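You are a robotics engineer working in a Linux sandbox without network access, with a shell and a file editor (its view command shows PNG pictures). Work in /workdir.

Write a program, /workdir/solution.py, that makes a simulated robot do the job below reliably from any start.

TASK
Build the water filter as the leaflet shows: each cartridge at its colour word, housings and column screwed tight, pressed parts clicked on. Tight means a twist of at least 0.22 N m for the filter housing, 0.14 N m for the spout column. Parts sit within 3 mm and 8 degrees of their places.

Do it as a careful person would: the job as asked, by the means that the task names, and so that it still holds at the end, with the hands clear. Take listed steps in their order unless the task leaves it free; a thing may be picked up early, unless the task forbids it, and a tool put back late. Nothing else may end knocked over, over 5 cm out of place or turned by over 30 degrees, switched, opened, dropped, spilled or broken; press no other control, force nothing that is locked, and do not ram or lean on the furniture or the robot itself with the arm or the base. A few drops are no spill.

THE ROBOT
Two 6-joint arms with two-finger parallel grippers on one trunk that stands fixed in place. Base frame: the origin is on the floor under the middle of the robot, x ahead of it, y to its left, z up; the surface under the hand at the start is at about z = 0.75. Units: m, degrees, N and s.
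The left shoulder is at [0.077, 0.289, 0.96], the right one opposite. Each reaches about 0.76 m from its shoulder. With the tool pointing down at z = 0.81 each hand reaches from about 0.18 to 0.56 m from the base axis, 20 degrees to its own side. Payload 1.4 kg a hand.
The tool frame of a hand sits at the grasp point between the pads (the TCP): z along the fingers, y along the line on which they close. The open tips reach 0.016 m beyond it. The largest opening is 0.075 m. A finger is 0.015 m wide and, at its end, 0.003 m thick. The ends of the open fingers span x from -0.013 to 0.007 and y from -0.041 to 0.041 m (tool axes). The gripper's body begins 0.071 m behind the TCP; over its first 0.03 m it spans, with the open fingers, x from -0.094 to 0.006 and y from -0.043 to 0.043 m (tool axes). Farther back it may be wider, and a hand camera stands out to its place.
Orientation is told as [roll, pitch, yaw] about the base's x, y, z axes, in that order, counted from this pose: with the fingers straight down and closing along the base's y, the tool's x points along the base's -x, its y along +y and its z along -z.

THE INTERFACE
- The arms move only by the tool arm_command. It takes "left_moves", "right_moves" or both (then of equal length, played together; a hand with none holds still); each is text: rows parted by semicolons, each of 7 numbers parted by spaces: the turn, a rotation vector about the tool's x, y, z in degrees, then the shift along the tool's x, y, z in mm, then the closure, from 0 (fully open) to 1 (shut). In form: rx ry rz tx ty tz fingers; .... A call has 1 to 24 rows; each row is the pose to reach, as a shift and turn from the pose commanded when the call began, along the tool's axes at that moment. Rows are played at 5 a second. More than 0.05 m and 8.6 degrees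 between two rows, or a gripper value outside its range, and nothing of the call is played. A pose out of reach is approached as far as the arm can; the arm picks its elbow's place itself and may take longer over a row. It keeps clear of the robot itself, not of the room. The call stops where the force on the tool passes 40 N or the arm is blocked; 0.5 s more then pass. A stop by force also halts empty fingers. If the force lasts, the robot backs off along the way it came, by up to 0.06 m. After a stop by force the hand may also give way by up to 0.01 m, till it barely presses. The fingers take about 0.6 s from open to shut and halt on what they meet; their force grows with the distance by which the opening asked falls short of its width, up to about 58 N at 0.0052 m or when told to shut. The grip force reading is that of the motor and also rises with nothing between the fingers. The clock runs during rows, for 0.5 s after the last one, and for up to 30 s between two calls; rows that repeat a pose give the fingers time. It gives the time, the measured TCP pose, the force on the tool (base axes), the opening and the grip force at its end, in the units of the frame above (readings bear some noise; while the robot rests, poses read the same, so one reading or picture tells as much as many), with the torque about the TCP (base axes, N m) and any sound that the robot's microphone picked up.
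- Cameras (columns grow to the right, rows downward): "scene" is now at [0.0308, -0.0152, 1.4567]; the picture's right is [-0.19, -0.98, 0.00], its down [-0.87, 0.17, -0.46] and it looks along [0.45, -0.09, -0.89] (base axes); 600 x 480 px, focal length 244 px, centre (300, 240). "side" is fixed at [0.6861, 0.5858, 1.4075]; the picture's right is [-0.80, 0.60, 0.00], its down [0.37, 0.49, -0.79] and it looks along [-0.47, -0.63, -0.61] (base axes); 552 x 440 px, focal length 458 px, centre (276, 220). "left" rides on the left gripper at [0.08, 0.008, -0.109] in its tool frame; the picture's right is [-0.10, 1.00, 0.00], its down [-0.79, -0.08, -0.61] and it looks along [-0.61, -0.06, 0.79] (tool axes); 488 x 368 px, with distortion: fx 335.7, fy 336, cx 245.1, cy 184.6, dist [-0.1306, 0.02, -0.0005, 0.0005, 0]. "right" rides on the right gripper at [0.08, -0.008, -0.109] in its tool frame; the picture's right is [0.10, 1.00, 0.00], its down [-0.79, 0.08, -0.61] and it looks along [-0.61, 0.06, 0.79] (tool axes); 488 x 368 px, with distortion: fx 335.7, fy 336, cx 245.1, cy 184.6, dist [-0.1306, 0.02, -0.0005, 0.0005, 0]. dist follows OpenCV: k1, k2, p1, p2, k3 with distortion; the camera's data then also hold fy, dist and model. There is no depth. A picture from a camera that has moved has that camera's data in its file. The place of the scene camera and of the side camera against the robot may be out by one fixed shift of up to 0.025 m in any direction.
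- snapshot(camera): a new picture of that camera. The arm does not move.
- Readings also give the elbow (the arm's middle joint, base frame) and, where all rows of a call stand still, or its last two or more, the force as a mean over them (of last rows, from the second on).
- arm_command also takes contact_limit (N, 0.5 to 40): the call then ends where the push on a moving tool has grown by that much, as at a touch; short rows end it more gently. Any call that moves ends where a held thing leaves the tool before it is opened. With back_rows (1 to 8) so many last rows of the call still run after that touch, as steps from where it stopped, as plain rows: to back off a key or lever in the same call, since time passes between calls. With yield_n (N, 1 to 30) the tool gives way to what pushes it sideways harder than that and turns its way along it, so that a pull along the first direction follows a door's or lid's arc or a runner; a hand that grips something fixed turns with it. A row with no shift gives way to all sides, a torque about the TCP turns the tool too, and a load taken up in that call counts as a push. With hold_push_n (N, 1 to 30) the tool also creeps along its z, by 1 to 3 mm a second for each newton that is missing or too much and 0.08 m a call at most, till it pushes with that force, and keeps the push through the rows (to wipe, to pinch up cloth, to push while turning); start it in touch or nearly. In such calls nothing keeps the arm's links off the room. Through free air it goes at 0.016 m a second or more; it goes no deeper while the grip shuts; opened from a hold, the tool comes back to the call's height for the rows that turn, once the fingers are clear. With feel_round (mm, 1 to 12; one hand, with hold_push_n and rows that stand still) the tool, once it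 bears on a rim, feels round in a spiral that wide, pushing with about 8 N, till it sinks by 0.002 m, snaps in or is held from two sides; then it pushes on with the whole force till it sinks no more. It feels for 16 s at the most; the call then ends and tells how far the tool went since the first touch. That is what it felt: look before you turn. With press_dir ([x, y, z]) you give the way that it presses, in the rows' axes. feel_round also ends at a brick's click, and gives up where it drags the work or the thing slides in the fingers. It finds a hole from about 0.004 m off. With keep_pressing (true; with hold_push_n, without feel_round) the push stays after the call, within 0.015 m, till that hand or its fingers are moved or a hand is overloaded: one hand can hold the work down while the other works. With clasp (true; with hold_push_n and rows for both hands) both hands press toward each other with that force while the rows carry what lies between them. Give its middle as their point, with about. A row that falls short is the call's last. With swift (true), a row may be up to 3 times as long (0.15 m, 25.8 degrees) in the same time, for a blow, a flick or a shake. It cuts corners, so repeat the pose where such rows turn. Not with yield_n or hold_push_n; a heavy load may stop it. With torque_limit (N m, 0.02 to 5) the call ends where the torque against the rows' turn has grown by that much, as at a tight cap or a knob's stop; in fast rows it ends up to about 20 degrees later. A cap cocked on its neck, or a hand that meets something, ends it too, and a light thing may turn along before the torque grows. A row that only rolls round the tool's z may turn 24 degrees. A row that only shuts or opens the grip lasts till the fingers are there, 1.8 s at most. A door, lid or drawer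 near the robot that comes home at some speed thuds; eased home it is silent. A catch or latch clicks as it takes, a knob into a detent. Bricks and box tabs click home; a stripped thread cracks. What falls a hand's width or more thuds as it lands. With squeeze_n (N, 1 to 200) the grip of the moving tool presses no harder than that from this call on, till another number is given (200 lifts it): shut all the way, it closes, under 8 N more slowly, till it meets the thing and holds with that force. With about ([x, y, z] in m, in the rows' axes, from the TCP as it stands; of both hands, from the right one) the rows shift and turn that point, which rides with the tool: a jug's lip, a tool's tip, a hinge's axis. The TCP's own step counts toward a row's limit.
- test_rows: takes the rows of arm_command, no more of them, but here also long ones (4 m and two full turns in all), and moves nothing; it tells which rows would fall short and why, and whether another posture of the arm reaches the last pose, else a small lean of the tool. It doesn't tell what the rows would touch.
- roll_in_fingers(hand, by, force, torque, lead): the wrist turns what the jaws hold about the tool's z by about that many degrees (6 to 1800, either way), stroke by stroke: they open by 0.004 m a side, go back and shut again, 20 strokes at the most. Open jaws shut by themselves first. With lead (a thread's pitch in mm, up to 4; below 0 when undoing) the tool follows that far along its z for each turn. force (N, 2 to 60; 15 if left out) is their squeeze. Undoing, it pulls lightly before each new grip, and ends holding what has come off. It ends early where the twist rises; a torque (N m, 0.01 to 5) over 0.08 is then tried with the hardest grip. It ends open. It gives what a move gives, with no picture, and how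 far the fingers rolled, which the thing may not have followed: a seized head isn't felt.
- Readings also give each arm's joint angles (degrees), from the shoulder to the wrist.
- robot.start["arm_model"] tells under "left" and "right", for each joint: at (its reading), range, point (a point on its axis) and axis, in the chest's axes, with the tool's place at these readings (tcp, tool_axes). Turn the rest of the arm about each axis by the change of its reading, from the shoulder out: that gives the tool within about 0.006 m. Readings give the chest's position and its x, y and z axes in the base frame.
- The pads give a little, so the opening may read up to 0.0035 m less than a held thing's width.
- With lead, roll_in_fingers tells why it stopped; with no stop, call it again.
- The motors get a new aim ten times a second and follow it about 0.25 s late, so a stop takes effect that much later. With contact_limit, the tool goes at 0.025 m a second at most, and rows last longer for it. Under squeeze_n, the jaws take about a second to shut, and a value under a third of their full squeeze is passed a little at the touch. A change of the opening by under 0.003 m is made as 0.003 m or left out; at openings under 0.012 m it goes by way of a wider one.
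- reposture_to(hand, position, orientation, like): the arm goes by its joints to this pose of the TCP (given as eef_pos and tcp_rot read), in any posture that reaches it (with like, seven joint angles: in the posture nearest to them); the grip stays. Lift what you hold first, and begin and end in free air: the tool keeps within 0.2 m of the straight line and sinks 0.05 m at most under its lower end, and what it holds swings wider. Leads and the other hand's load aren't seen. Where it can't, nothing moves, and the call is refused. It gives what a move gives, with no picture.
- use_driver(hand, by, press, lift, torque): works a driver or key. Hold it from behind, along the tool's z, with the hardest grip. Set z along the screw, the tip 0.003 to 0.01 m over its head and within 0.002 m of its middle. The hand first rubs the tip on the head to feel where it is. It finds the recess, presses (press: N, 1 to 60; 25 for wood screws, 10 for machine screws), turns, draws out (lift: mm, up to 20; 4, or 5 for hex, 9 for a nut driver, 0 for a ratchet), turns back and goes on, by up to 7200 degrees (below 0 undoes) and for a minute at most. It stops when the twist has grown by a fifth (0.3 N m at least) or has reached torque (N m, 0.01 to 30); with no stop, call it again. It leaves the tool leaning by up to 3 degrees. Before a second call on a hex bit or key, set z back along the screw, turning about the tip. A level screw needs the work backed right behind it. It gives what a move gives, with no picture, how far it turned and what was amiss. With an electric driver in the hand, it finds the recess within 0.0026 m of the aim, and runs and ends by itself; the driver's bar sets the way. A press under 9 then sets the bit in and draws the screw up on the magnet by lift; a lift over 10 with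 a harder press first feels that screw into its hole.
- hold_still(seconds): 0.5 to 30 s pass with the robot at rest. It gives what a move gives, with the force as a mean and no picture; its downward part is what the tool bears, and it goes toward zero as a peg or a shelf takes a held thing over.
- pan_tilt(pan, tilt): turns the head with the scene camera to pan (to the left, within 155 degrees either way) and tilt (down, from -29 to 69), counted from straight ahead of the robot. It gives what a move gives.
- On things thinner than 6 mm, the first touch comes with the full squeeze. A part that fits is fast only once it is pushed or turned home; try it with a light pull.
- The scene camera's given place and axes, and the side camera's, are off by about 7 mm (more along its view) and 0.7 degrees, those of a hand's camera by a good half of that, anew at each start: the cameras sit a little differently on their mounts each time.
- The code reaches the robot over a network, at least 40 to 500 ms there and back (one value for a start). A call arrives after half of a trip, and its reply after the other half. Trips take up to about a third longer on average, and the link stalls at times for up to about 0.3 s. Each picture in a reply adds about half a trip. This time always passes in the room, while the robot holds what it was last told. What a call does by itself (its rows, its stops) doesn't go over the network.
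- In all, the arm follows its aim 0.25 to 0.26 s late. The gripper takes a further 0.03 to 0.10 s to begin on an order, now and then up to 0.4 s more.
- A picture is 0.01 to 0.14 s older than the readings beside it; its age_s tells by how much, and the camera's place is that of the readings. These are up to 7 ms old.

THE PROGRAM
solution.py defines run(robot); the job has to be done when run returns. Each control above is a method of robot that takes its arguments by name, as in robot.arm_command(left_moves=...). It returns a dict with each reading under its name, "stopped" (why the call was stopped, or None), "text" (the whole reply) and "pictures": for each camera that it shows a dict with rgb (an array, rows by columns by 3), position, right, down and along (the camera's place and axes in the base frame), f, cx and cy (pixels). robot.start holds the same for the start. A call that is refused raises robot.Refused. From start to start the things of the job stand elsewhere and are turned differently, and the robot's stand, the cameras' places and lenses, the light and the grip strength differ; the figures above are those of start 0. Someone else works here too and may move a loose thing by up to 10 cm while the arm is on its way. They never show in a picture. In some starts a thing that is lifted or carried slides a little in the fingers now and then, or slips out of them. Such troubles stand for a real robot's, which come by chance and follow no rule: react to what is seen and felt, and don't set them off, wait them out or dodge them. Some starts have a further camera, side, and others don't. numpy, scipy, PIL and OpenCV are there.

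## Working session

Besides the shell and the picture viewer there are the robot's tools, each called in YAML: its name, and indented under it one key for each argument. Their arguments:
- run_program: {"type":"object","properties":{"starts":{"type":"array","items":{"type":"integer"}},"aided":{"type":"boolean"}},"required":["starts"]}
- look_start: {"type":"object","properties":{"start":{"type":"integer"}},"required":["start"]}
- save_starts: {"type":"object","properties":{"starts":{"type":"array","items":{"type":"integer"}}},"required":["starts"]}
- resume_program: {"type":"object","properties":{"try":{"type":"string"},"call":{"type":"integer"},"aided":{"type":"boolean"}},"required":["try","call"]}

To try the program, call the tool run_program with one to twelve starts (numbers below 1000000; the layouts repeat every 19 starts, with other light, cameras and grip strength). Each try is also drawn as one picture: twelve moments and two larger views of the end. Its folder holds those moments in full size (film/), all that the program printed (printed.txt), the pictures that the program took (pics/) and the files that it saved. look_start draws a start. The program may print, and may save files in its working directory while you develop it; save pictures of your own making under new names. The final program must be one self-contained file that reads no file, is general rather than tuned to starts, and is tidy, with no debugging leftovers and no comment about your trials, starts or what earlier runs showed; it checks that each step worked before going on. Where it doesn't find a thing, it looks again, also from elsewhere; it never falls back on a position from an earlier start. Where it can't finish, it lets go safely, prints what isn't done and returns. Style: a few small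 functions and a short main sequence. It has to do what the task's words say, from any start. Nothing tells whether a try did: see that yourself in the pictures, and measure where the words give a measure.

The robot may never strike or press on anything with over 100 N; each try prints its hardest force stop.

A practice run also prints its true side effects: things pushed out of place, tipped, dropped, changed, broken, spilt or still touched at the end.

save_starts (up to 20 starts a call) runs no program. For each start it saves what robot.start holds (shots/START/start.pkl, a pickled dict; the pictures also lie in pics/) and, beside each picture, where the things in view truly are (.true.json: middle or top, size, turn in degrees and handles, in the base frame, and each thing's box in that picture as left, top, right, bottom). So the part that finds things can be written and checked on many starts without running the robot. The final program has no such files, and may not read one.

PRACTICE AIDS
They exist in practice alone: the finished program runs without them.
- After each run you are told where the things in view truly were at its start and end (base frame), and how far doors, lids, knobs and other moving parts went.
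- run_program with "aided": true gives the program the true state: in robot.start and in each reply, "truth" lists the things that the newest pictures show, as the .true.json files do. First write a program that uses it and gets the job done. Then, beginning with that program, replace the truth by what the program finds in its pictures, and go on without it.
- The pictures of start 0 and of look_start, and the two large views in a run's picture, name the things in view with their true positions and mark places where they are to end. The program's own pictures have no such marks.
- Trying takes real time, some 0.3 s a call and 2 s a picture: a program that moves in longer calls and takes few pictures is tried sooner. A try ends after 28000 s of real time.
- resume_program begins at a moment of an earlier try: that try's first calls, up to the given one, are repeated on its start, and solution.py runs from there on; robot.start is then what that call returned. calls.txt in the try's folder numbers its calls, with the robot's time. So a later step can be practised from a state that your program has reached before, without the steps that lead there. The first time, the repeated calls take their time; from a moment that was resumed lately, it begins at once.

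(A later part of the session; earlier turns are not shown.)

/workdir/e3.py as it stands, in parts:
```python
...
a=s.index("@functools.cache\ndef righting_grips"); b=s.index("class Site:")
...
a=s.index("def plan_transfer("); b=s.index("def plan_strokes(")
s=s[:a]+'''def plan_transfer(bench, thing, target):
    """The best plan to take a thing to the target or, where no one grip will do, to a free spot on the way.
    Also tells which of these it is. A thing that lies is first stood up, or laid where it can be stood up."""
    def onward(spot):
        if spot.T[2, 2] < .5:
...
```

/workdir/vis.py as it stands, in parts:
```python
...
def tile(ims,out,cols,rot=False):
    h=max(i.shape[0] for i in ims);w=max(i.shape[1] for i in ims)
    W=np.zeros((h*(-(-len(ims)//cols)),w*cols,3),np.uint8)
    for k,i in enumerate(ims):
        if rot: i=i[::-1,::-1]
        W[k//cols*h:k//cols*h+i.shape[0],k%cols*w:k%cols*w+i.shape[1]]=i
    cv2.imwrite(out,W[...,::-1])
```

View /workdir/v/a.png

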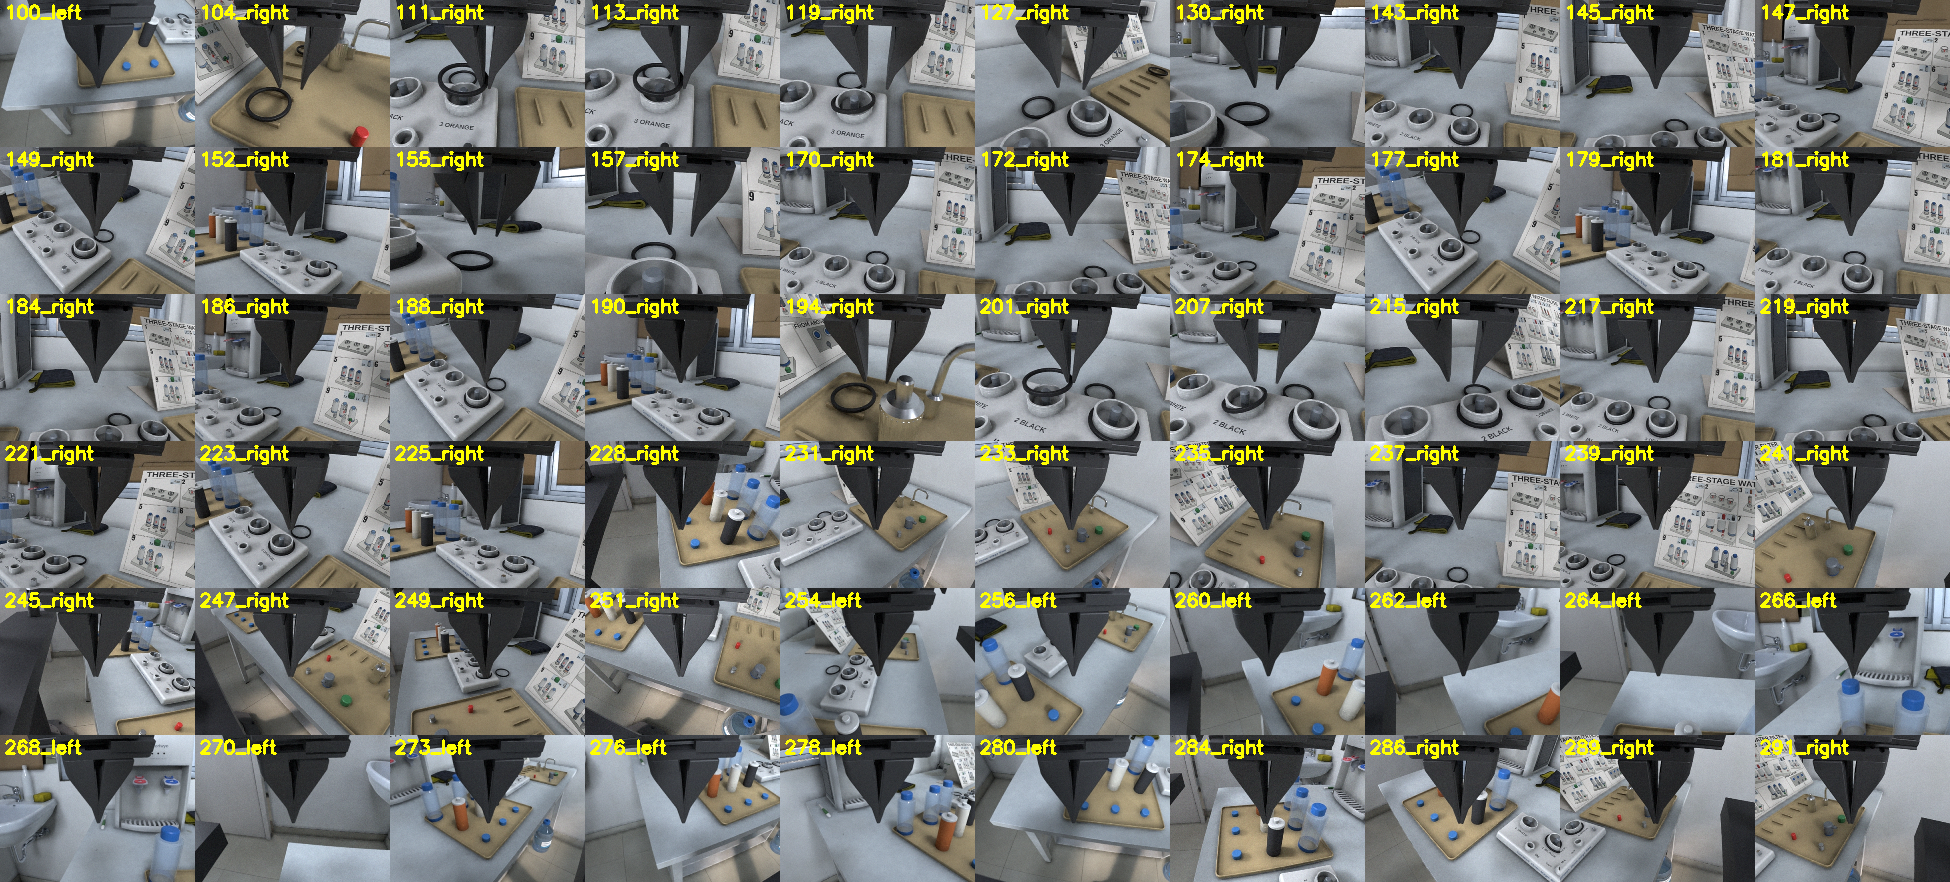

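```bash
cd /workdir && python3 - <<'EOF'
import glob,numpy as np,cv2,json
from PIL import Image
from vis import tile
ims=[]
for n in (130,155,157,739):
    f=f'runs/041_start343/pics/{n}_right.png';im=np.array(Image.open(f).convert('RGB'))[::-1,::-1]
    im=np.ascontiguousarray(np.clip(im*(210/np.percentile(im,97)),0,255).astype(np.uint8));cv2.putText(im,str(n),(4,18),0,.6,(255,255,0),2);ims.append(im)
    print(n,open(f[:-4]+'.json').read()[:600].replace('\n',' '))
for n in (717,719,721,723,725,762,764,777):
    f=f'runs/041_start343/pics/{n}_right.png';im=np.array(Image.open(f).convert('RGB'))[::-1,::-1]
    im=np.ascontiguousarray(np.clip(im*(210/np.percentile(im,97)),0,255).astype(np.uint8));cv2.putText(im,str(n),(4,18),0,.6,(255,255,0),2);ims.append(im)
tile(ims,'v/a.png',4)
EOF
sed -n 112,160p runs/041_start343/calls.txt | tr '\n' ';'; cat x1.py; cat b.sh; cat sm.sh
```

```text
130 {"position": [0.5561, -0.3015, 0.8349], "right": [-0.5929, 0.8018, -0.074], "down": [0.1416, 0.1943, 0.9707], "along": [0.7927, 0.5651, -0.2287], "f": 335.7, "cx": 245.1, "cy": 184.6, "fy": 336.0, "dist": [-0.1306, 0.02, -0.0005, 0.0005, 0], "model": "radial", "age_s": 0.055}
155 {"position": [0.5813, -0.3227, 0.8126], "right": [-0.7746, 0.627, -0.0829], "down": [-0.0017, 0.129, 0.9916], "along": [0.6324, 0.7682, -0.0989], "f": 335.7, "cx": 245.1, "cy": 184.6, "fy": 336.0, "dist": [-0.1306, 0.02, -0.0005, 0.0005, 0], "model": "radial", "age_s": 0.043}
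157 {"position": [0.526, -0.2404, 0.8467], "right": [-0.1284, 0.9868, -0.0983], "down": [0.3286, 0.1359, 0.9346], "along": [0.9357, 0.0877, -0.3417], "f": 335.7, "cx": 245.1, "cy": 184.6, "fy": 336.0, "dist": [-0.1306, 0.02, -0.0005, 0.0005, 0], "model": "radial", "age_s": 0.023}
739 {"position": [0.3983, -0.2536, 0.9565], "right": [-0.2937, 0.9543, -0.0567], "down": [0.3732, 0.169, 0.9122], "along": [0.8801, 0.2468, -0.4057], "f": 335.7, "cx": 245.1, "cy": 184.6, "fy": 336.0, "dist": [-0.1306, 0.02, -0.0005, 0.0005, 0], "model": "radial", "age_s": 0.039}
112 268.9 s arm_command;113 270.0 s arm_command;114 270.9 s arm_command;115 274.5 s arm_command;116 274.6 s snapshot;117 277.3 s arm_command;118 277.4 s snapshot;119 281.5 s arm_command;120 281.7 s snapshot;121 284.1 s arm_command;122 284.3 s snapshot;123 286.4 s arm_command;124 286.6 s snapshot;125 306.3 s arm_command;126 306.5 s snapshot;127 313.1 s arm_command;128 313.3 s snapshot;129 315.2 s arm_command;130 316.6 s arm_command;131 319.7 s arm_command;132 320.8 s arm_command;133 322.1 s arm_command;134 323.6 s arm_command;135 324.7 s arm_command;136 325.6 s arm_command;137 326.7 s arm_command;138 327.5 s arm_command;139 330.9 s arm_command;140 331.1 s snapshot;141 333.8 s arm_command;142 334.0 s snapshot;143 338.0 s arm_command;144 338.2 s snapshot;145 340.7 s arm_command;146 340.9 s snapshot;147 343.0 s arm_command;148 343.1 s snapshot;149 357.5 s arm_command;150 357.7 s snapshot;151 360.3 s arm_command;152 360.5 s snapshot;153 364.6 s arm_command;154 364.7 s snapshot;155 367.2 s arm_command;156 367.4 s snapshot;157 369.6 s arm_command;158 369.8 s snapshot;159 391.6 s arm_command;160 394.3 s arm_command;_lf=leaflet
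def leaflet(rig):
    L=_lf(rig);return [L[k-1] for k in ([4,5,6,7,8,9] if rig.x[48]<.37 else [16,18])]
#!/bin/bash
cd /workdir; cat src/[a-z]_*.py src/dev.py "$@" > solution.py; python3 -m py_compile solution.py
#!/bin/bash
for d in runs/$1_*; do echo "$(basename $d | cut -d_ -f2) $(tail -1 $d/dev.txt | cut -c1-40) $(awk '/^MARK/{k=$5} /MISHAP|SLID|NOT THERE|MISSING|Traceback|ROUTE|turn back|LYING|leant|stopped in/{print k": "substr($0,3,75)}' $d/dev.txt | sed 's/#[0-9]* [0-9]*s//; s/  */ /g' | uniq -c | sed 's/^ *1 //; s/^ *//' | head -12 | tr '\n' '|')"; done
```

View /workdir/v/a.png

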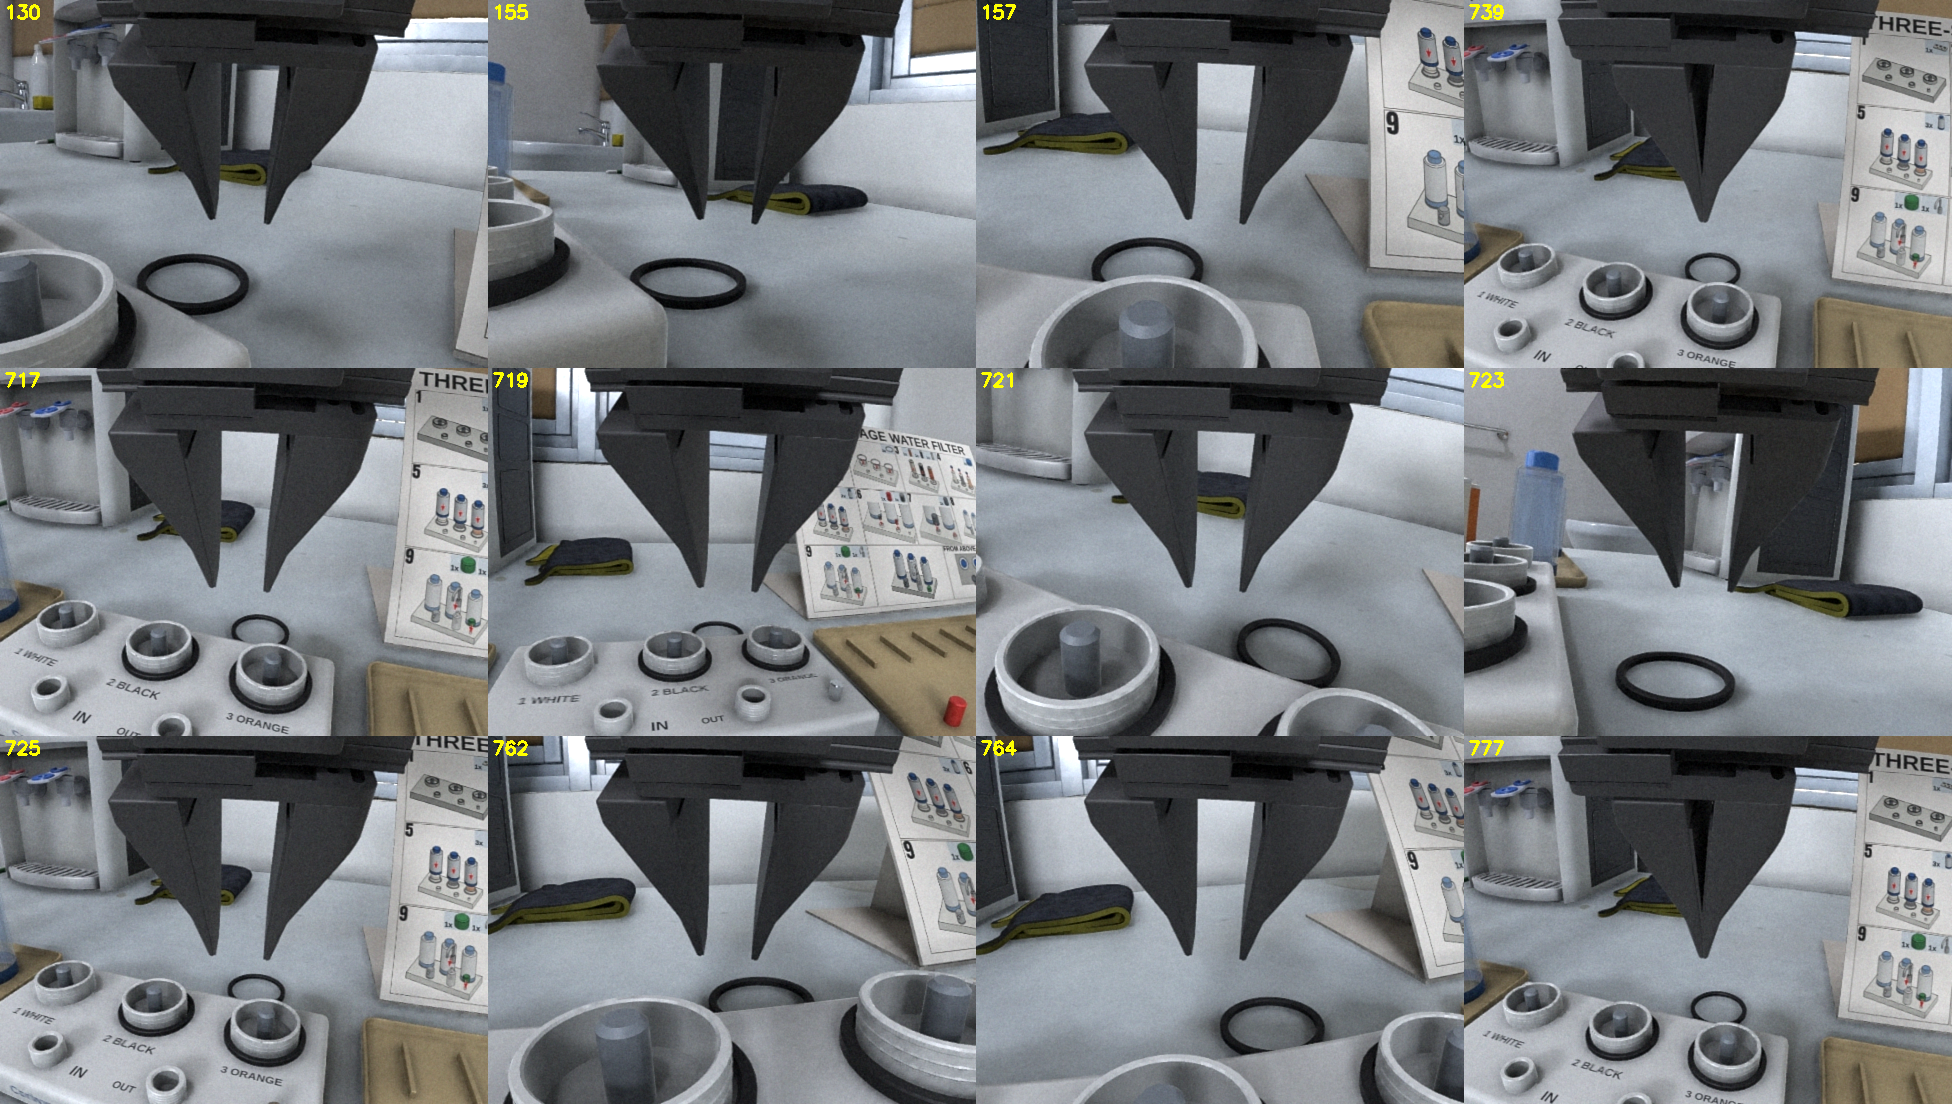

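```bash
cd /workdir && grep -v 'arm_command$\|snapshot$' runs/041_start342/calls.txt | head; for s in 342 347; do ls runs/041_start$s/pics/*.png | sed 's/.*\///;s/.png//;s/_left/L/;s/_right/R/' | sort -n | tail -n +42 | tr '\n' ' '; echo; done; python3 - <<'EOF'
import glob,numpy as np,cv2
from PIL import Image
from vis import tile
ims=[]
for d in sorted(glob.glob('runs/041_*')):
    f=sorted(glob.glob(d+'/film/*.png'))[-1];im=np.array(Image.open(f).convert('RGB'))[40:340,100:500]
    im=np.ascontiguousarray(np.clip(im*1.5,0,255).astype(np.uint8));cv2.putText(im,d[-3:],(4,18),0,.6,(255,255,0),2);ims.append(im)
tile(ims,'v/b.png',4)
EOF
```

```text
111R 116R 125R 128R 136R 142R 151L 159L 163R 166R 168R 170R 173R 175R 177R 180R 183R 185R 187R 190L 192L 196L 198L 200L 202L 206L 208L 210L 212L 215R 218R 221R 223R 225R 227R 229R 233R 235R 237R 239R 243L 245L 249L 251L 253L 255L 257L 259L 263L 265L 267L 269L 272R 280R 285R 293R 297L 300L 303L 307L 309L 311L 319L 323R 326R 329R 331R 343R 347L 350L 353L 355L 364L 368R 371R 376R 384R 389R 392R 397R 405R 408L 411L 416L 432L 436R 439R 443R 445R 461R 498R 501L 504L 507L 511L 513L 515L 528L 544R 581R 584L 587L 591L 593L 606L 643L 646R 649R 655R 663R 667R 670R 675R 706R 777R 788L 791L 796L 804L 808R 812R 818R 826L 829L 834L 837L 839L 854L 858R 861R 864R 867R 872R 878R 883R 891R 904R 947R 950R 953R 959R 961R 963R 976R 980R 983R 986R 989R 1001R 
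109R 111R 113R 116R 118R 120R 123R 126R 134R 139R 147R 157L 160R 167R 172R 182L 185R 193R 198R 206R 214R 217L 220L 223L 227L 236L 238L 241L 245L 247L 256L 259L 262L 265L 268L 270L 272L 281L 283L 286L 292L 301L 304L 307L 313L 323L 328L 331L 336L 349L 351L 354L 357L 359L 361L 364L 366L 368L 370L 372L 375L 377L 379L 382L 384L 387L 392L 394L 396L 398L 400L 403L 405L 408L 410L 427R 465R 468L 471L 474L 476L 478L 480L 482L 484L 487L 489L 492L 494L 496L 498L 501L 503L 508L 510L 512L 514L 516L 519L 521L 523L 525L 527L 530L 537L 540L 542L 544L 546L 548L 550L 552L 554L 556L 560L 563L 566L 569L 571L 573L 575L 578L 580L 582L 585L 587L 589L 591L 593L 595L 600L 602L 604L 606L 609L 611L 613L 616L 618L 620L 622L 625L 627L 633L 639L 641L 643L 645L 647L 649L 651L 653L 655L 657L 661L 664L 667L 669L 671L 673L 675L 677L 679L 681L 684L 686L 690L 692L 694L 696L 698L 714R 750R 753L 755L 757L 759L 761L 767R 769R 772R 774R 776R 778R 780R 782R 785R 787R 789R 791R 794L 796L 799L 801L 803L 805L 807L 810L 812L 814L 817L 819L 821L 825L 836L 839L 845L 851L 855L 858L 860L 862L 864L 866L 868L 871L 874L 876L 892R 928R 930R 933R 937R 947R 949R 952R 957R 968R 970R 973R 977R 983R 986R 990R 1011R 1013R 1016R 1019R 1021R 1028R 1033R 1037R 1041R 1047R 1057R 1063R 1071R 1075R 1079R 1089R 1093R 1098R 1103R 1109R 1115R 1119R 1124R 1130R 1134R 1138R 1142R 1147R 1159R 1211R 1214R 1217R 1221R 1228R 1238L 1241L 1246L 1254R 1257R 1262R 1277R 1280R 1283R 1286R 1289R 1293R 1299R 1304R 1308R 1313R 1325R 
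```

View /workdir/v/b.png

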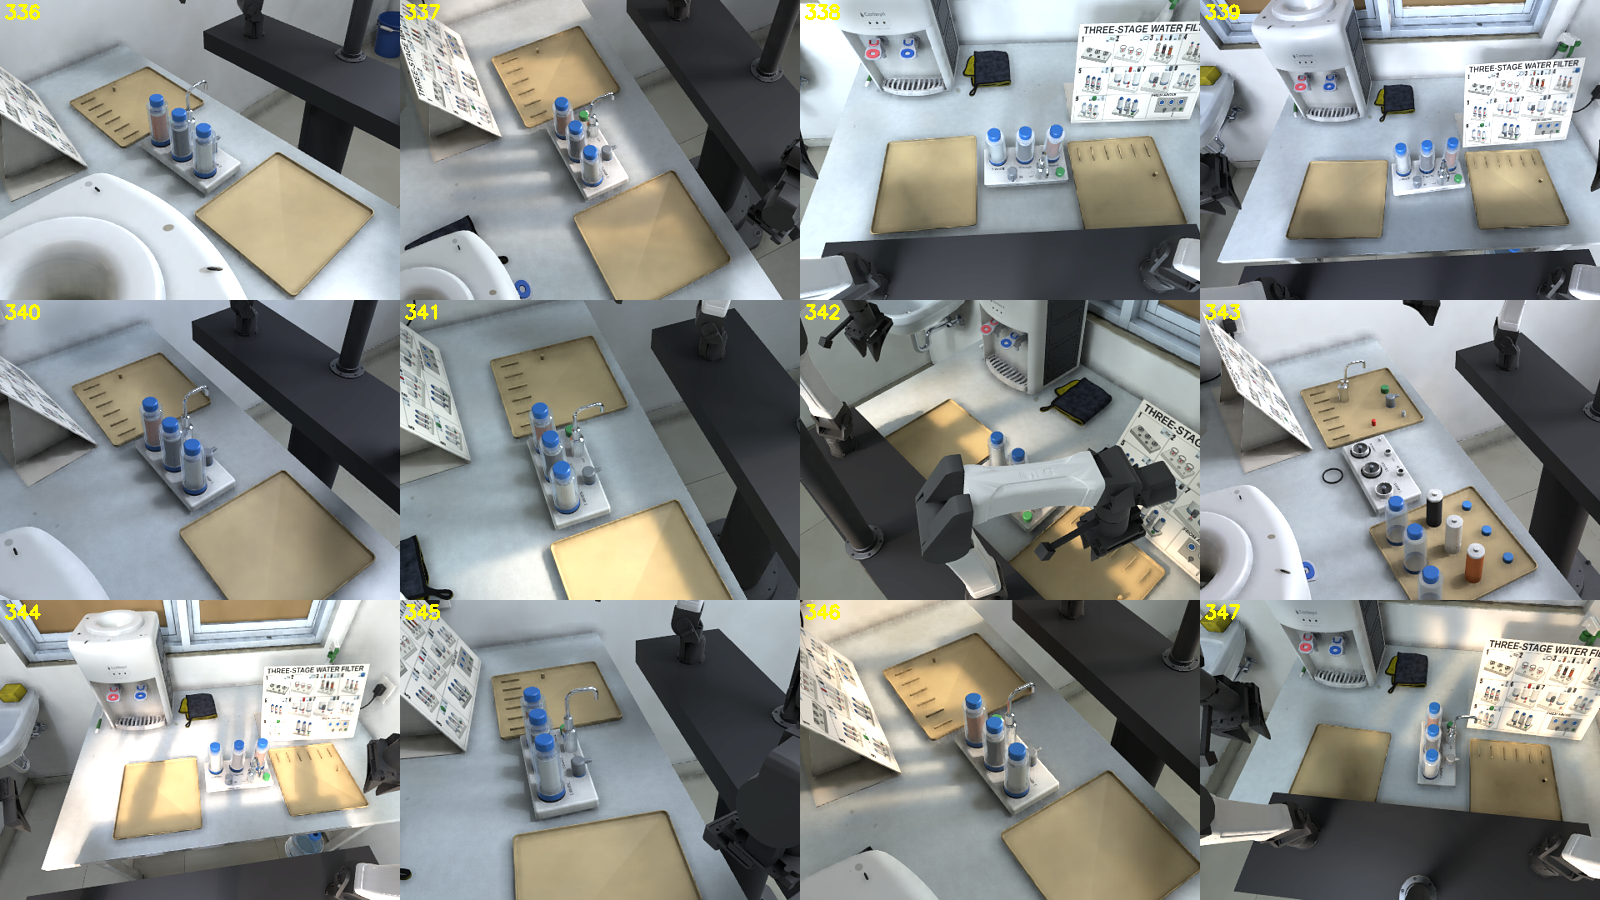

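```bash
cd /workdir && cat > pn.py <<'EOF'
import sys,glob,cv2,numpy as np
from PIL import Image
from vis import tile
run,ns,cols,s=sys.argv[1],sys.argv[2].split(','),int(sys.argv[3]),float(sys.argv[4]);ims=[]
for n in ns:
    f=glob.glob(f'runs/{run}/pics/{n}_*.png')[0];im=np.array(Image.open(f).convert('RGB'))[::-1,::-1]
    im=np.clip(im*200./np.percentile(im,97),0,255).astype(np.uint8);im=cv2.resize(im,None,fx=s,fy=s,interpolation=cv2.INTER_AREA);cv2.putText(im,f.split('/')[-1][:-4],(4,18),0,.6,(255,255,0),2);ims.append(im)
tile(ims,sys.argv[5],cols)
EOF
python3 pn.py 041_start342 159,163,166,272,280,285,667,670,675,706,777,788,791,796,804,808,812,818,826,829,834,837,839,854 8 .48 v/a.png; python3 pn.py 041_start347 351,354,357,361,366,372,379,384,387,392,398,403,408,410,471,474,484,498,503,508,521,530,537,556,560,563,578,595,600,620,627,633,657,661,690,698,753,769,794,825 8 .48 v/b.png
```

```text
(no output)
```

View /workdir/v/a.png

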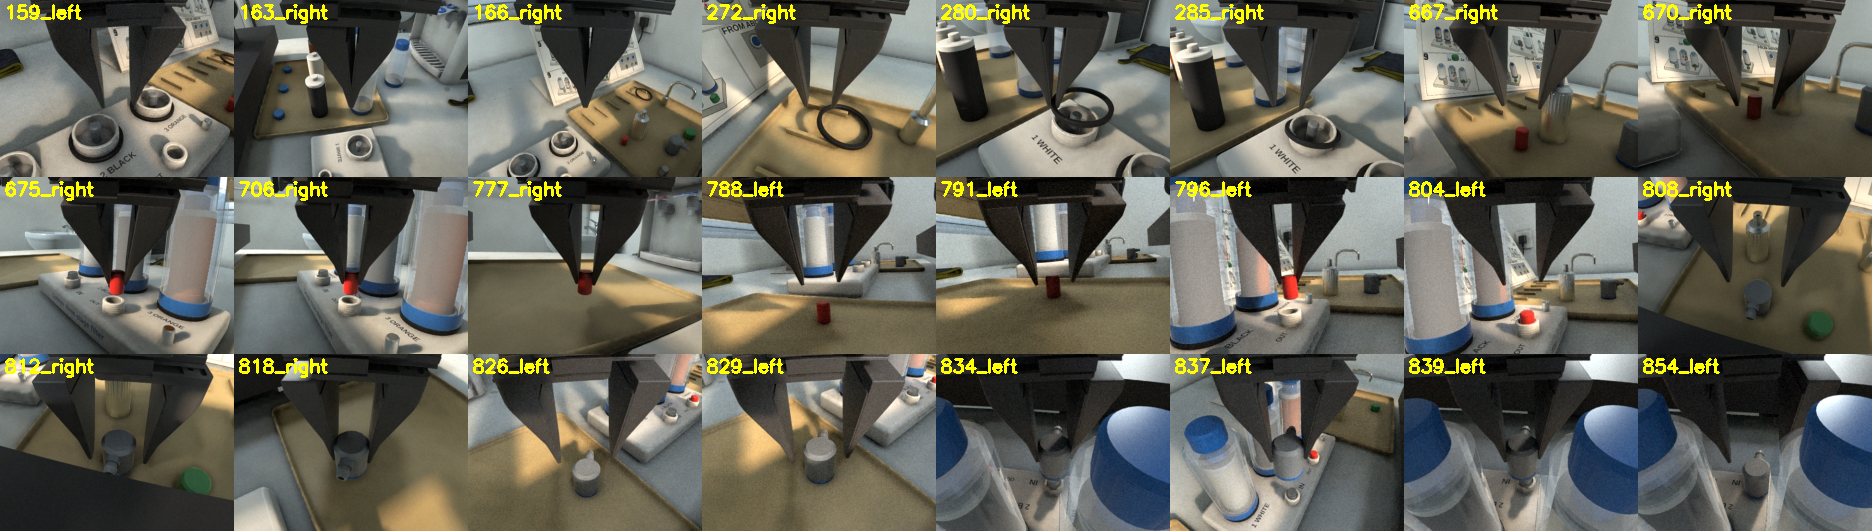

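View /workdir/v/b.png

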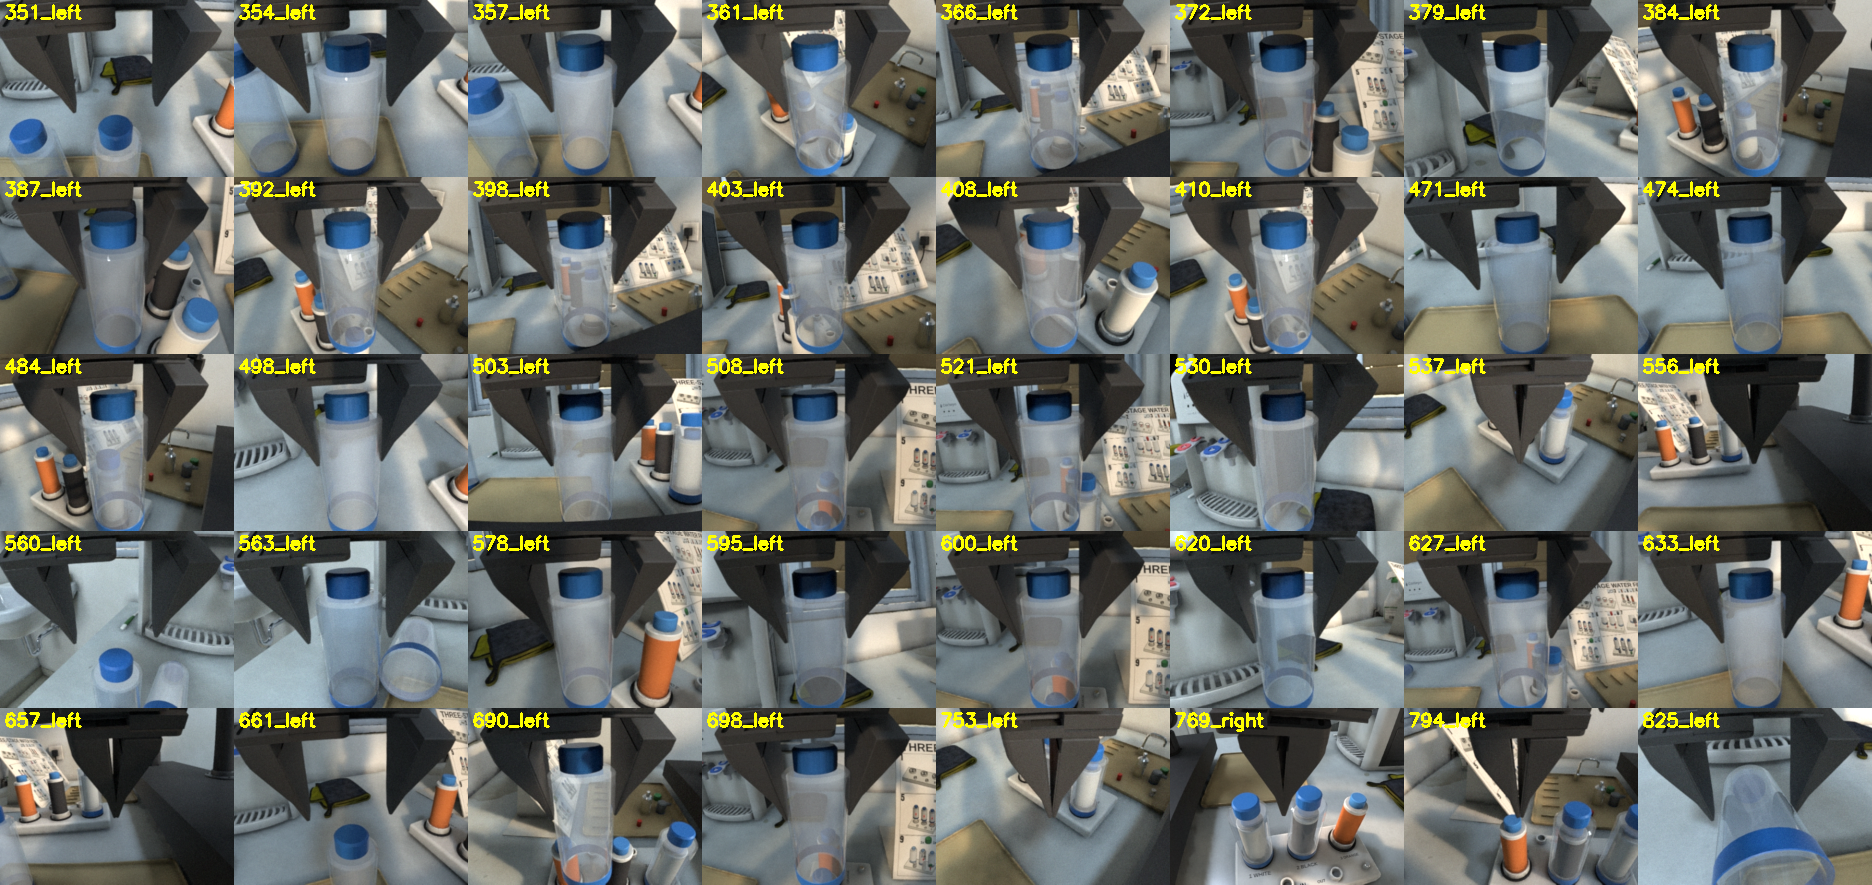

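```bash
cd /workdir; grep -h "missed the seal\|tray came up" runs/03[3-9]*/dev.txt | sort | uniq -c | head -20; grep -l "missed the seal\|tray came up" runs/03[0-9]*/dev.txt; cat src/dev.py; grep -n "say(" src/j_skills.py | cut -c1-220 | head -30; sed -n '/^MARK/,$p' runs/039_start321/dev.txt | head -50 | cut -c1-200
```

```text
      7   MISHAP the fingers missed the seal
runs/033_start154/dev.txt
runs/033_start159/dev.txt
runs/033_start162/dev.txt
runs/037_start255/dev.txt
runs/039_start314/dev.txt
runs/039_start320/dev.txt


import resource,pickle,time,traceback
np.set_printoptions(precision=1,suppress=True,linewidth=200)
LOG=[];_out=open('dev.txt','w');TIGHT=lambda *a:None;ONLY=None;STOP=None;BLOB=None;SPY=[]
def say(*a): print(*a,file=_out,flush=True)
def deg(T): x=untwist(T);return np.r_[np.degrees(x[:3]),x[3:]*1000].round(1)
def about(T):
    yaw=np.arctan2(T[1,1],T[0,1])-np.pi/2;z=turn(2,-yaw)@T[:3,2]
    return 'p%d y%d'%(round(np.degrees(np.arctan2(z[0],-z[2]))),round((np.degrees(yaw)+180)%360-180))
def extra(r):
    return {k:str(v)[:90] for k,v in r.items() if not(k.startswith(('left_','right_','chest','head','stopped')) or k in('text','time_s','truth','pictures') or 'allow a turn' in k or 'so far' in k)}
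class Spy:
    def __init__(s,robot): s.r=robot;s.start=robot.start;s.Refused=robot.Refused;s.n=0;s.last=robot.start;s.truth=robot.start.get('truth',[]);SPY.append(s)
    def __getattr__(s,name):
        def call(**k):
            s.n+=1;r=getattr(s.r,name)(**k);s.truth=r.get('truth',s.truth)
            if name=='snapshot': s.pic=r['pictures'][k['camera']]
            else:
                s.last=r;o={a:b for a,b in k.items() if not a.endswith('_moves')}
                LOG.append(('call',s.n,name,k,{a:b for a,b in r.items() if a not in('pictures','truth','text')}))
                if (r.get('stopped') and 'torque grew' not in r['stopped']) or extra(r): say('   #%d %.0fs'%(s.n,r['time_s']),o or '',(r.get('stopped') or '')[:90],extra(r) or '')
            return r
        return call
_look=Hand.look;_rgb=open('rgb.bin','wb')
def look(h):
    v=_look(h);v.n=h.robot.n;p=dict(h.robot.pic);rgb=p.pop('rgb');p['at']=_rgb.tell(),rgb.shape;_rgb.write(np.ascontiguousarray(rgb).tobytes());_rgb.flush();v.rec=dict(pic=p,q=h.q.copy(),mount=h.mount,x=h.rig.x.copy(),P=h.rig.P.copy(),width=h.width,truth=h.robot.truth,fits=[],things=[(t.kind,t.pose(),t.mounted) for t in BENCH[0].things])
    LOG.append(('snap',h.robot.n,h.side,v.rec));return v
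Hand.look=look
def fitted(view,thing,T,quality,seen):
    view.rec['fits'].append((thing.kind,thing.pose(),T,quality,view.pose.copy()))
    say('    #%d fit'%view.n,thing.kind[:9],'held' if view.hand.load is thing else '','q %.2f seen %.2f'%(quality,seen),deg(inv(thing.pose())@T)[:3],((T-thing.pose())[:3,3]*1000).round(1),'z %.1f'%(T[2,3]*1000))
def TRUE(name,p):
    c=[t for t in SPY[0].truth if name in t['name']]
    return min(c,key=lambda t:norm(np.array(t['centre'][:2])-p[:2])) if c else {}
def SEALS(thing): t=TRUE('seal',thing.pose()[:3,3]);return t and (t['tilt'],t['foot_top_z'])
VN={}
def VAR(hand,name,options):
    VN[name]=VN.get(name,int(abs(SPY[0].start['left_eef_pos'][0]*1e4+SPY[0].start['right_eef_pos'][1]*1e4)))+1;o=options[VN[name]%len(options)];say('    VAR',name,o);return o
BENCH=[];_init=Bench.__init__
def init(b,robot): _init(b,robot);BENCH.append(b)
Bench.__init__=init
HK=('asked','way','read','q','opening','trusted','aligned','aim','mount','width')
def mark(b,steps):
    n=SPY[0].n;car=lambda t:'base' if t.carrier==b.rig.base else 'world'
    th=lambda L:[(t.kind,car(t),t.local,t.mounted) for t in L]
    LOG.append(('mark',n,dict(x=b.rig.x.copy(),P=b.rig.P.copy(),hands=[{k:copy.deepcopy(getattr(h,k)) for k in HK} for h in b.hands],things=th(b.things),vacant=list(b.vacant),left=len(steps))))
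    say('MARK',n,'t=%.0f'%SPY[0].last['time_s'],'step',19-len(steps) if not ONLY else 0,steps[0][0],'cpu %.0f'%time.process_time())
    if STOP and 19-len(steps)>=STOP: raise Unfinished('dev stop')
def restore(b,d):
    b.rig.x,b.rig.P,b.rig.found=d['x'].copy(),d['P'].copy(),True;b.vacant=list(d['vacant']);b.things=[]
    for h,s in zip(b.hands,d['hands']): vars(h).update(s)
    for kind,car,local,mounted in d['things']:
        t=Thing(kind,local);t.carrier=b.rig.base if car=='base' else world;t.mounted=mounted;b.things.append(t)
_run=run
def run(robot):
    global leaflet
    spy=Spy(robot)
    if BLOB:
        spy.n,d,start=pickle.loads(zlib.decompress(base64.b85decode(BLOB)));spy.start=spy.last=start;_leaflet=leaflet
        Bench.take_stock=lambda b:restore(b,d);leaflet=lambda rig:_leaflet(rig)[-d['left']:]
    elif ONLY:
        _leaflet=leaflet;leaflet=lambda rig:[_leaflet(rig)[k-1] for k in ONLY]
    if not BLOB: LOG.append(('start',{k:v for k,v in robot.start.items() if k.startswith(('left_','right_','time'))}|{'pictures':{s:{k:v for k,v in robot.start['pictures'][s].items() if k!='rgb'} for s in('left','right')}}))
    try: _run(spy)
    except Exception: say(traceback.format_exc());print('EXC')
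    say('END',spy.n,'t=%.0f'%spy.last['time_s'],'cpu %.0f'%time.process_time(),'rss',resource.getrusage(0).ru_maxrss//1000)
    if BLOB: LOG.append(('start',start))
    pickle.dump(LOG,open('log.pkl','wb'))
54:    say('   at grasp', deg(inv(thing.pose() @ grip.frame) @ hand.pose()))
57:    say('   width %.1f of %.1f' % (hand.width*1000, grip.width*1000))
71:    say('   lag %.1f' % ((lifted[2,3]-hand.pose()[2,3])*1000))
79:        say('   SLID %.1f' % ((hand.grip.level-grip.level)*1000))
127:    say('    #%d portrait %.2f at %.1f, here %.2f' % (view.n, scores.max(), shifts[scores.argmax(), 2] * 1000, scores[abs(shifts[:, 2]) < 2 * MM].max()))
128:    if slid: say('   SLID by portrait %.1f' % (shifts[scores.argmax(), 2] * 1000))
157:    say('   put down', deg(inv(T) @ hand.load.pose()))
168:        say('  NOT THERE')
184:        say('  plan', kind, (thing.pose()[:3,3]*1000).round(), '%.1f'%total, hand.side, 'direct' if direct else 'RELAY', about(poses[0] @ grip.frame), about(poses[1] @ grip.frame), 'level %d'%round(grip.level*1000))
280:        say('     offset', offset[:2]*1000)
299:        say('    pushed', deg(inv(seat) @ hand.load.pose()))
311:            say('    push %.0f'%force, lean, '%.1f'%(hand.height_over(seat)*1000), hand.heard, hand.robot.last[hand.side+'_ft_force'], hand.robot.last[hand.side+'_ft_torque'])
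313:    say('    eased', deg(inv(seat) @ hand.load.pose()))
342:        say('    thread height %.1f lift %.1f %.1f'%(height*1000, *lifts*1000))
356:        say('      static %.0f %.1f'%(aim-first,angle-first), hand.torque, hand.heard)
365:    say('  strokes', hand.side, about(start @ grip.frame), span, 'level %d'%round(grip.level*1000))
392:        say('    stroke', snug, '%.0f..%.0f'%(first, angle), 'turned %.0f'%thing.turned, stopped, hand.robot.last[hand.side+'_ft_torque'], deg(inv(T) @ hand.pose() @ inv(grip.frame))[3:], hand.heard)
409:    say('    seal flat %.2f'%found[0][0], 'hang %.2f %.0f'%(max(found[1:])[0], np.degrees(max(found[1:])[1])))
418:    say('    release', deg(inv(T) @ hand.load.pose()))
436:        say('    pinch', hand.side, about(poses[0] @ grip.frame))
440:        say('    width %.1f'%(hand.width*1000), deg(inv(poses[0] @ grip.frame) @ hand.pose()), SEALS(thing))
442:        say('    width %.1f'%(hand.width*1000), deg(inv(poses[0] @ grip.frame) @ hand.pose()), SEALS(thing))
472:    say('    turn back %.1f'%angle, hand.torque, hand.width)
489:        say('    truth', SEALS(thing))
MARK 80 t=163 step 1 seal cpu 49
  plan seal [ 498. -218.  759.] 0.8 right direct p10 y75 p10 y30 level 0
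    #83 fit seal  q 0.61 seen 0.93 [-3.5 -9.6 -0. ] [-4.7  3.6  2. ] z 760.7
   at grasp [-0.3  0.1 -0.1  1.1  2.1 -0.1]
   width 3.8 of 4.3
   lag 1.2
    #89 fit seal held q 0.64 seen 0.76 [-6.  -5.3 -0.2] [-0.2  0.3  1.6] z 816.9
    #89 fit seal held q 0.65 seen 0.79 [-7.5 -6.3 -1. ] [0.3 0.4 0.9] z 816.2
    base True [ 0.1 -0.1 -0.2]
    #91 fit seal held q 0.69 seen 0.78 [-2.1  0.3  0. ] [ 0.1  0.1 -0.1] z 808.2
    #91 fit seal held q 0.68 seen 0.79 [-1.9  0.1 -5. ] [-0.4 -0.1  0.7] z 809.0
    base True [-0.1  0.4  0.2]
    release [-0.2  0.1  0.3 -0.9  0.4 -1.5]
    truth (17, [0.778, 0.802])
    base True [ 0.1 -0.3 -0.1]
    seal flat 0.81 hang 0.97 270
    pinch right p10 y90
    width 13.3 [ 0.4  0.  -0.   0.  -2.1  2.2] (17, [0.778, 0.803])
    width 7.3 [-0.5  0.3  1.6 -0.5  1.1 -5.6] (9, [0.778, 0.795])
    base True [-0.2 -0.4 -0.9]
    seal flat 0.80 hang 0.60 60
MARK 103 t=249 step 2 seal cpu 53
  plan seal [ 552. -124.  759.] 3.9 right direct p27 y-45 p27 y30 level 0
    #106 fit seal  q 0.71 seen 0.99 [-0.1  0.5  0. ] [ 6.2 -4.3 -8. ] z 750.7
  plan seal [ 559. -129.  751.] 2.1 right direct p10 y90 p10 y30 level 0
   ROUTE margin -38.2 [array([ 0.5, -0.1,  0.8])]
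    #109 fit seal  q 0.78 seen 0.96 [-0.5  0.1  0. ] [ 2.1 -2.1 -0.8] z 749.9
   at grasp [ 0.5 -0.3  0.  -1.  -1.2 -3.7]
   width 4.2 of 4.3
   lag 1.2
    #115 fit seal held q 0.72 seen 0.79 [-0.4  2.8 -0.1] [ 0.6  1.2 -0.3] z 819.2
    #115 fit seal held q 0.72 seen 0.79 [-0.5  2.9 -0.4] [ 0.6  1.2 -0.3] z 819.2
    base True [-0.1  0.3 -0.1]
    release [ 0.2  0.4  0.  -2.2  3.3 -0.9]
    truth (23, [0.776, 0.81])
    base True [-0.1  1.2  1.3]
    seal flat 0.70 hang 0.97 270
    pinch left p20 y-90
    width 10.1 [-0.1  0.3 -0.   0.1 -0.5 -0.4] (25, [0.776, 0.814])
    width 8.0 [ 0.1  0.4 -0.3 -0.8 -0.8 -6.4] (13, [0.78, 0.798])
    base True [-0.1 -1.1 -0.9]
    seal flat 0.37 hang 0.86 285
    pinch left p20 y-76
    width 8.8 [-0.7  0.1 -0.1 -0.7  1.2 -1.7] (0, [0.78, 0.785])
    width 0.0 [ -1.    0.3  -0.1 -10.    3.2 -24.6] (0, [0.78, 0.785])
    base True [-0.  -0.7 -0.4]
    seal flat 0.78 hang 0.56 165
MARK 135 t=338 step 3 seal cpu 59
  plan seal [ 478. -382.  759.] 0.7 right direct p20 y-75 p20 y30 level 0
    #138 fit seal  q 0.68 seen 0.94 [-11.3   2.3   0. ] [-1.5  1.3  1.3] z 760.0
```

```bash
cd /workdir && for f in runs/033_start154 runs/033_start159 runs/033_start162 runs/037_start255 runs/039_start314 runs/039_start320; do echo "== $f"; grep -B6 -A9 "missed the seal" $f/dev.txt | grep "plan\|fit seal  \|at grasp\|width\|MISHAP\|found" | cut -c1-130; done; python3 - <<'EOF'
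import glob,re
rows=[]
for f in sorted(glob.glob('/workdir/runs/03[3-9]*/dev.txt')):
    L=open(f).read().split('\n');plan=None
    for i,l in enumerate(L):
        if l.startswith('  plan'): plan=l
        if 'at grasp' in l and plan and 'plan seal' in plan and 'fit seal' in L[i-1]:
            z=float(L[i-1].split('z ')[-1]);p=int(re.search(r' p(-?\d+)',plan).group(1))
            rows.append((z,p,l.split('grasp')[1],L[i+1].strip(),f[14:26]))
print(len(rows))
for r in sorted(rows):
    if r[0]<755.5: print(r)
EOF
```

```text
== runs/033_start154
  plan seal [ 546. -556.  759.] 1.5 right direct p27 y-105 p27 y30 level 0
    #124 fit seal  q 0.67 seen 0.97 [-7.4  6.3 -0. ] [-2.5  3.6  0.3] z 759.0
   at grasp [-0.3 -0.1  0.1 -3.   2.2 -3. ]
   width 0.0 of 4.3
  MISHAP the fingers missed the seal
  found seal 0.61 [ 548. -551.  761.] 0 
  plan seal [ 548. -551.  759.] 1.1 right direct p20 y-90 p20 y30 level 0
    #147 fit seal  q 0.70 seen 0.99 [-6.8 -0.4  0. ] [ 0.7  0.7 -0.9] z 757.8
  plan seal [ 549. -550.  758.] 0.6 right direct p22 y-75 p20 y30 level 0
    #149 fit seal  q 0.68 seen 0.97 [-0.  -0.3 -0. ] [ 1.3  1.1 -0.1] z 757.7
   at grasp [-0.   0.1  0.1 -0.3 -0.  -0.3]
   width 3.9 of 4.3
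== runs/033_start159
  plan seal [ 642. -524.  759.] 3.3 right direct p48 y-75 p48 y15 level 0
    #124 fit seal  q 0.60 seen 1.00 [-2.   0.4  0. ] [-1.7 -0.4  2. ] z 760.7
   at grasp [-0.4 -0.4  0.4 -5.3  3.3 -3.4]
   width 0.0 of 4.3
  MISHAP the fingers missed the seal
  found seal 0.62 [ 642. -525.  761.] 0 
  plan seal [ 642. -525.  759.] 6.5 right direct p41 y-30 p41 y15 level 0
    #146 fit seal  q 0.62 seen 1.00 [-0.8  1.7  0. ] [-0.7 -0.3  2.2] z 760.9
   at grasp [ 0.1 -0.  -0.   0.1 -0.1 -1.6]
   width 2.9 of 4.3
== runs/033_start162
  found spout 0.39 [ 418. -544.  800.] 180 
  plan seal [ 544. -326.  759.] 0.9 right direct p10 y-75 p10 y0 level 0
    #83 fit seal  q 0.65 seen 0.93 [-1.8  1.1 -0. ] [-3.1  0.3  4.5] z 763.2
   at grasp [ 0.2 -0.   0.1 -0.8 -1.2 -2. ]
   width 0.0 of 4.3
  MISHAP the fingers missed the seal
  found seal 0.63 [ 545. -318.  761.] 0 
  plan seal [ 545. -318.  759.] 1.2 right direct p10 y75 p10 y15 level 0
    #105 fit seal  q 0.59 seen 0.93 [-3.1 -1.1 -0. ] [-6.1 -1.   3.8] z 762.5
   at grasp [-0.1  0.  -0.  -0.1  0.5 -0.3]
   width 4.6 of 4.3
  plan seal [ 510. -416.  759.] 0.8 right direct p20 y-75 p20 y15 level 0
    #134 fit seal  q 0.63 seen 1.00 [-6.5  3.2  0. ] [ 1.8  0.6 -0.5] z 758.2
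   at grasp [-0.2 -0.3  0.2 -0.7 -0.7 -2.4]
   width 0.0 of 4.3
  MISHAP the fingers missed the seal
  found seal 0.55 [ 511. -413.  761.] 0 
  plan seal [ 511. -413.  759.] 1.1 right direct p10 y-60 p10 y15 level 0
    #156 fit seal  q 0.70 seen 0.92 [ 6.2 -4.1 -0. ] [ 0.7 -1.6 -1.3] z 757.4
   at grasp [ 0.4  0.5 -0.   2.1 -2.   4.4]
   width 4.8 of 4.3
== runs/037_start255
  found spout 0.37 [ 465. -494.  800.] 180 
  plan seal [ 597. -304.  759.] 1.3 right direct p20 y75 p20 y15 level 0
    #81 fit seal  q 0.70 seen 0.99 [-1.2 -1.6  0. ] [-5.1 -0.6  4.3] z 763.0
   at grasp [-0.2  0.1  0.1 -0.9  0.6 -1.1]
   width 0.0 of 4.3
  MISHAP the fingers missed the seal
  found seal 0.57 [ 576. -331.  761.] 0 
  plan seal [ 576. -331.  759.] 0.9 right direct p10 y-75 p10 y0 level 0
    #104 fit seal  q 0.72 seen 0.89 [ 6.2 -3.6 -0. ] [ 0.7 -4.1  1.3] z 760.0
  plan seal [ 577. -335.  760.] 2.0 right direct p31 y-75 p34 y15 level 0
    #106 fit seal  q 0.61 seen 1.00 [-0.6 -0.1  0. ] [ 0.2  3.2 -1. ] z 759.0
   at grasp [ 0.5  0.  -0.1  2.2 -1.5  1.9]
   width 4.3 of 4.3
== runs/039_start314
  plan seal [ 510. -416.  759.] 0.9 right direct p20 y-75 p20 y15 level 0
    #110 fit seal  q 0.68 seen 0.99 [-6.7  3.4  0. ] [ 0.1  0.  -0.6] z 758.1
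   at grasp [-0.  -0.  -0.   0.4 -1.1 -2.1]
   width 0.0 of 4.3
  MISHAP the fingers missed the seal
  found seal 0.53 [ 509. -417.  758.] 0 
  plan seal [ 509. -417.  756.] 1.1 right direct p10 y-60 p10 y15 level 0
    #133 fit seal  q 0.76 seen 0.92 [ 5.9 -4.2 -0. ] [-1.7 -2.1  1.1] z 756.8
   at grasp [ 0.1  0.1 -0.1  1.2 -1.4 -0.3]
   width 4.6 of 4.3
== runs/039_start320
  plan seal [ 496. -331.  759.] 0.8 right direct p10 y-75 p10 y30 level 0
    #102 fit seal  q 0.69 seen 0.93 [ 0.4 -0.1 -0. ] [-5.   1.   1.6] z 760.3
   at grasp [ 0.3  0.2 -0.1  0.5 -0.5 -0.2]
   width 0.0 of 4.3
  MISHAP the fingers missed the seal
  found seal 0.67 [ 492. -329.  758.] 0 
  plan seal [ 492. -329.  756.] 1.1 right direct p20 y-75 p20 y30 level 0
    #126 fit seal  q 0.68 seen 0.97 [-1.2 -0.5 -0. ] [-3.2 -1.3  4.6] z 760.3
   at grasp [ 0.3  0.4 -0.   1.2 -2.2  0.1]
   width 3.9 of 4.3
117
(749.1, 26, ' [ 0.1 -0.1  0.1 -2.1 -0.8 -1.6]', 'width 3.6 of 4.3', '039_start318')
(749.2, 19, ' [-0.1  0.  -0.1  0.2 -0.1 -0.4]', 'width 4.2 of 4.3', '039_start322')
(749.5, 33, ' [-0.  -0.   0.1  0.   0.1  1.3]', 'width 3.2 of 4.3', '033_start153')
(749.6, 33, ' [-0.1  0.3  0.   0.8  0.5  0.8]', 'width 3.2 of 4.3', '037_start267')
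(749.9, 10, ' [ 0.5 -0.3  0.  -1.  -1.2 -3.7]', 'width 4.2 of 4.3', '039_start321')
(750.5, 20, ' [-0.1  0.  -0.1  0.3  1.  -1.7]', 'width 3.8 of 4.3', '033_start170')
```

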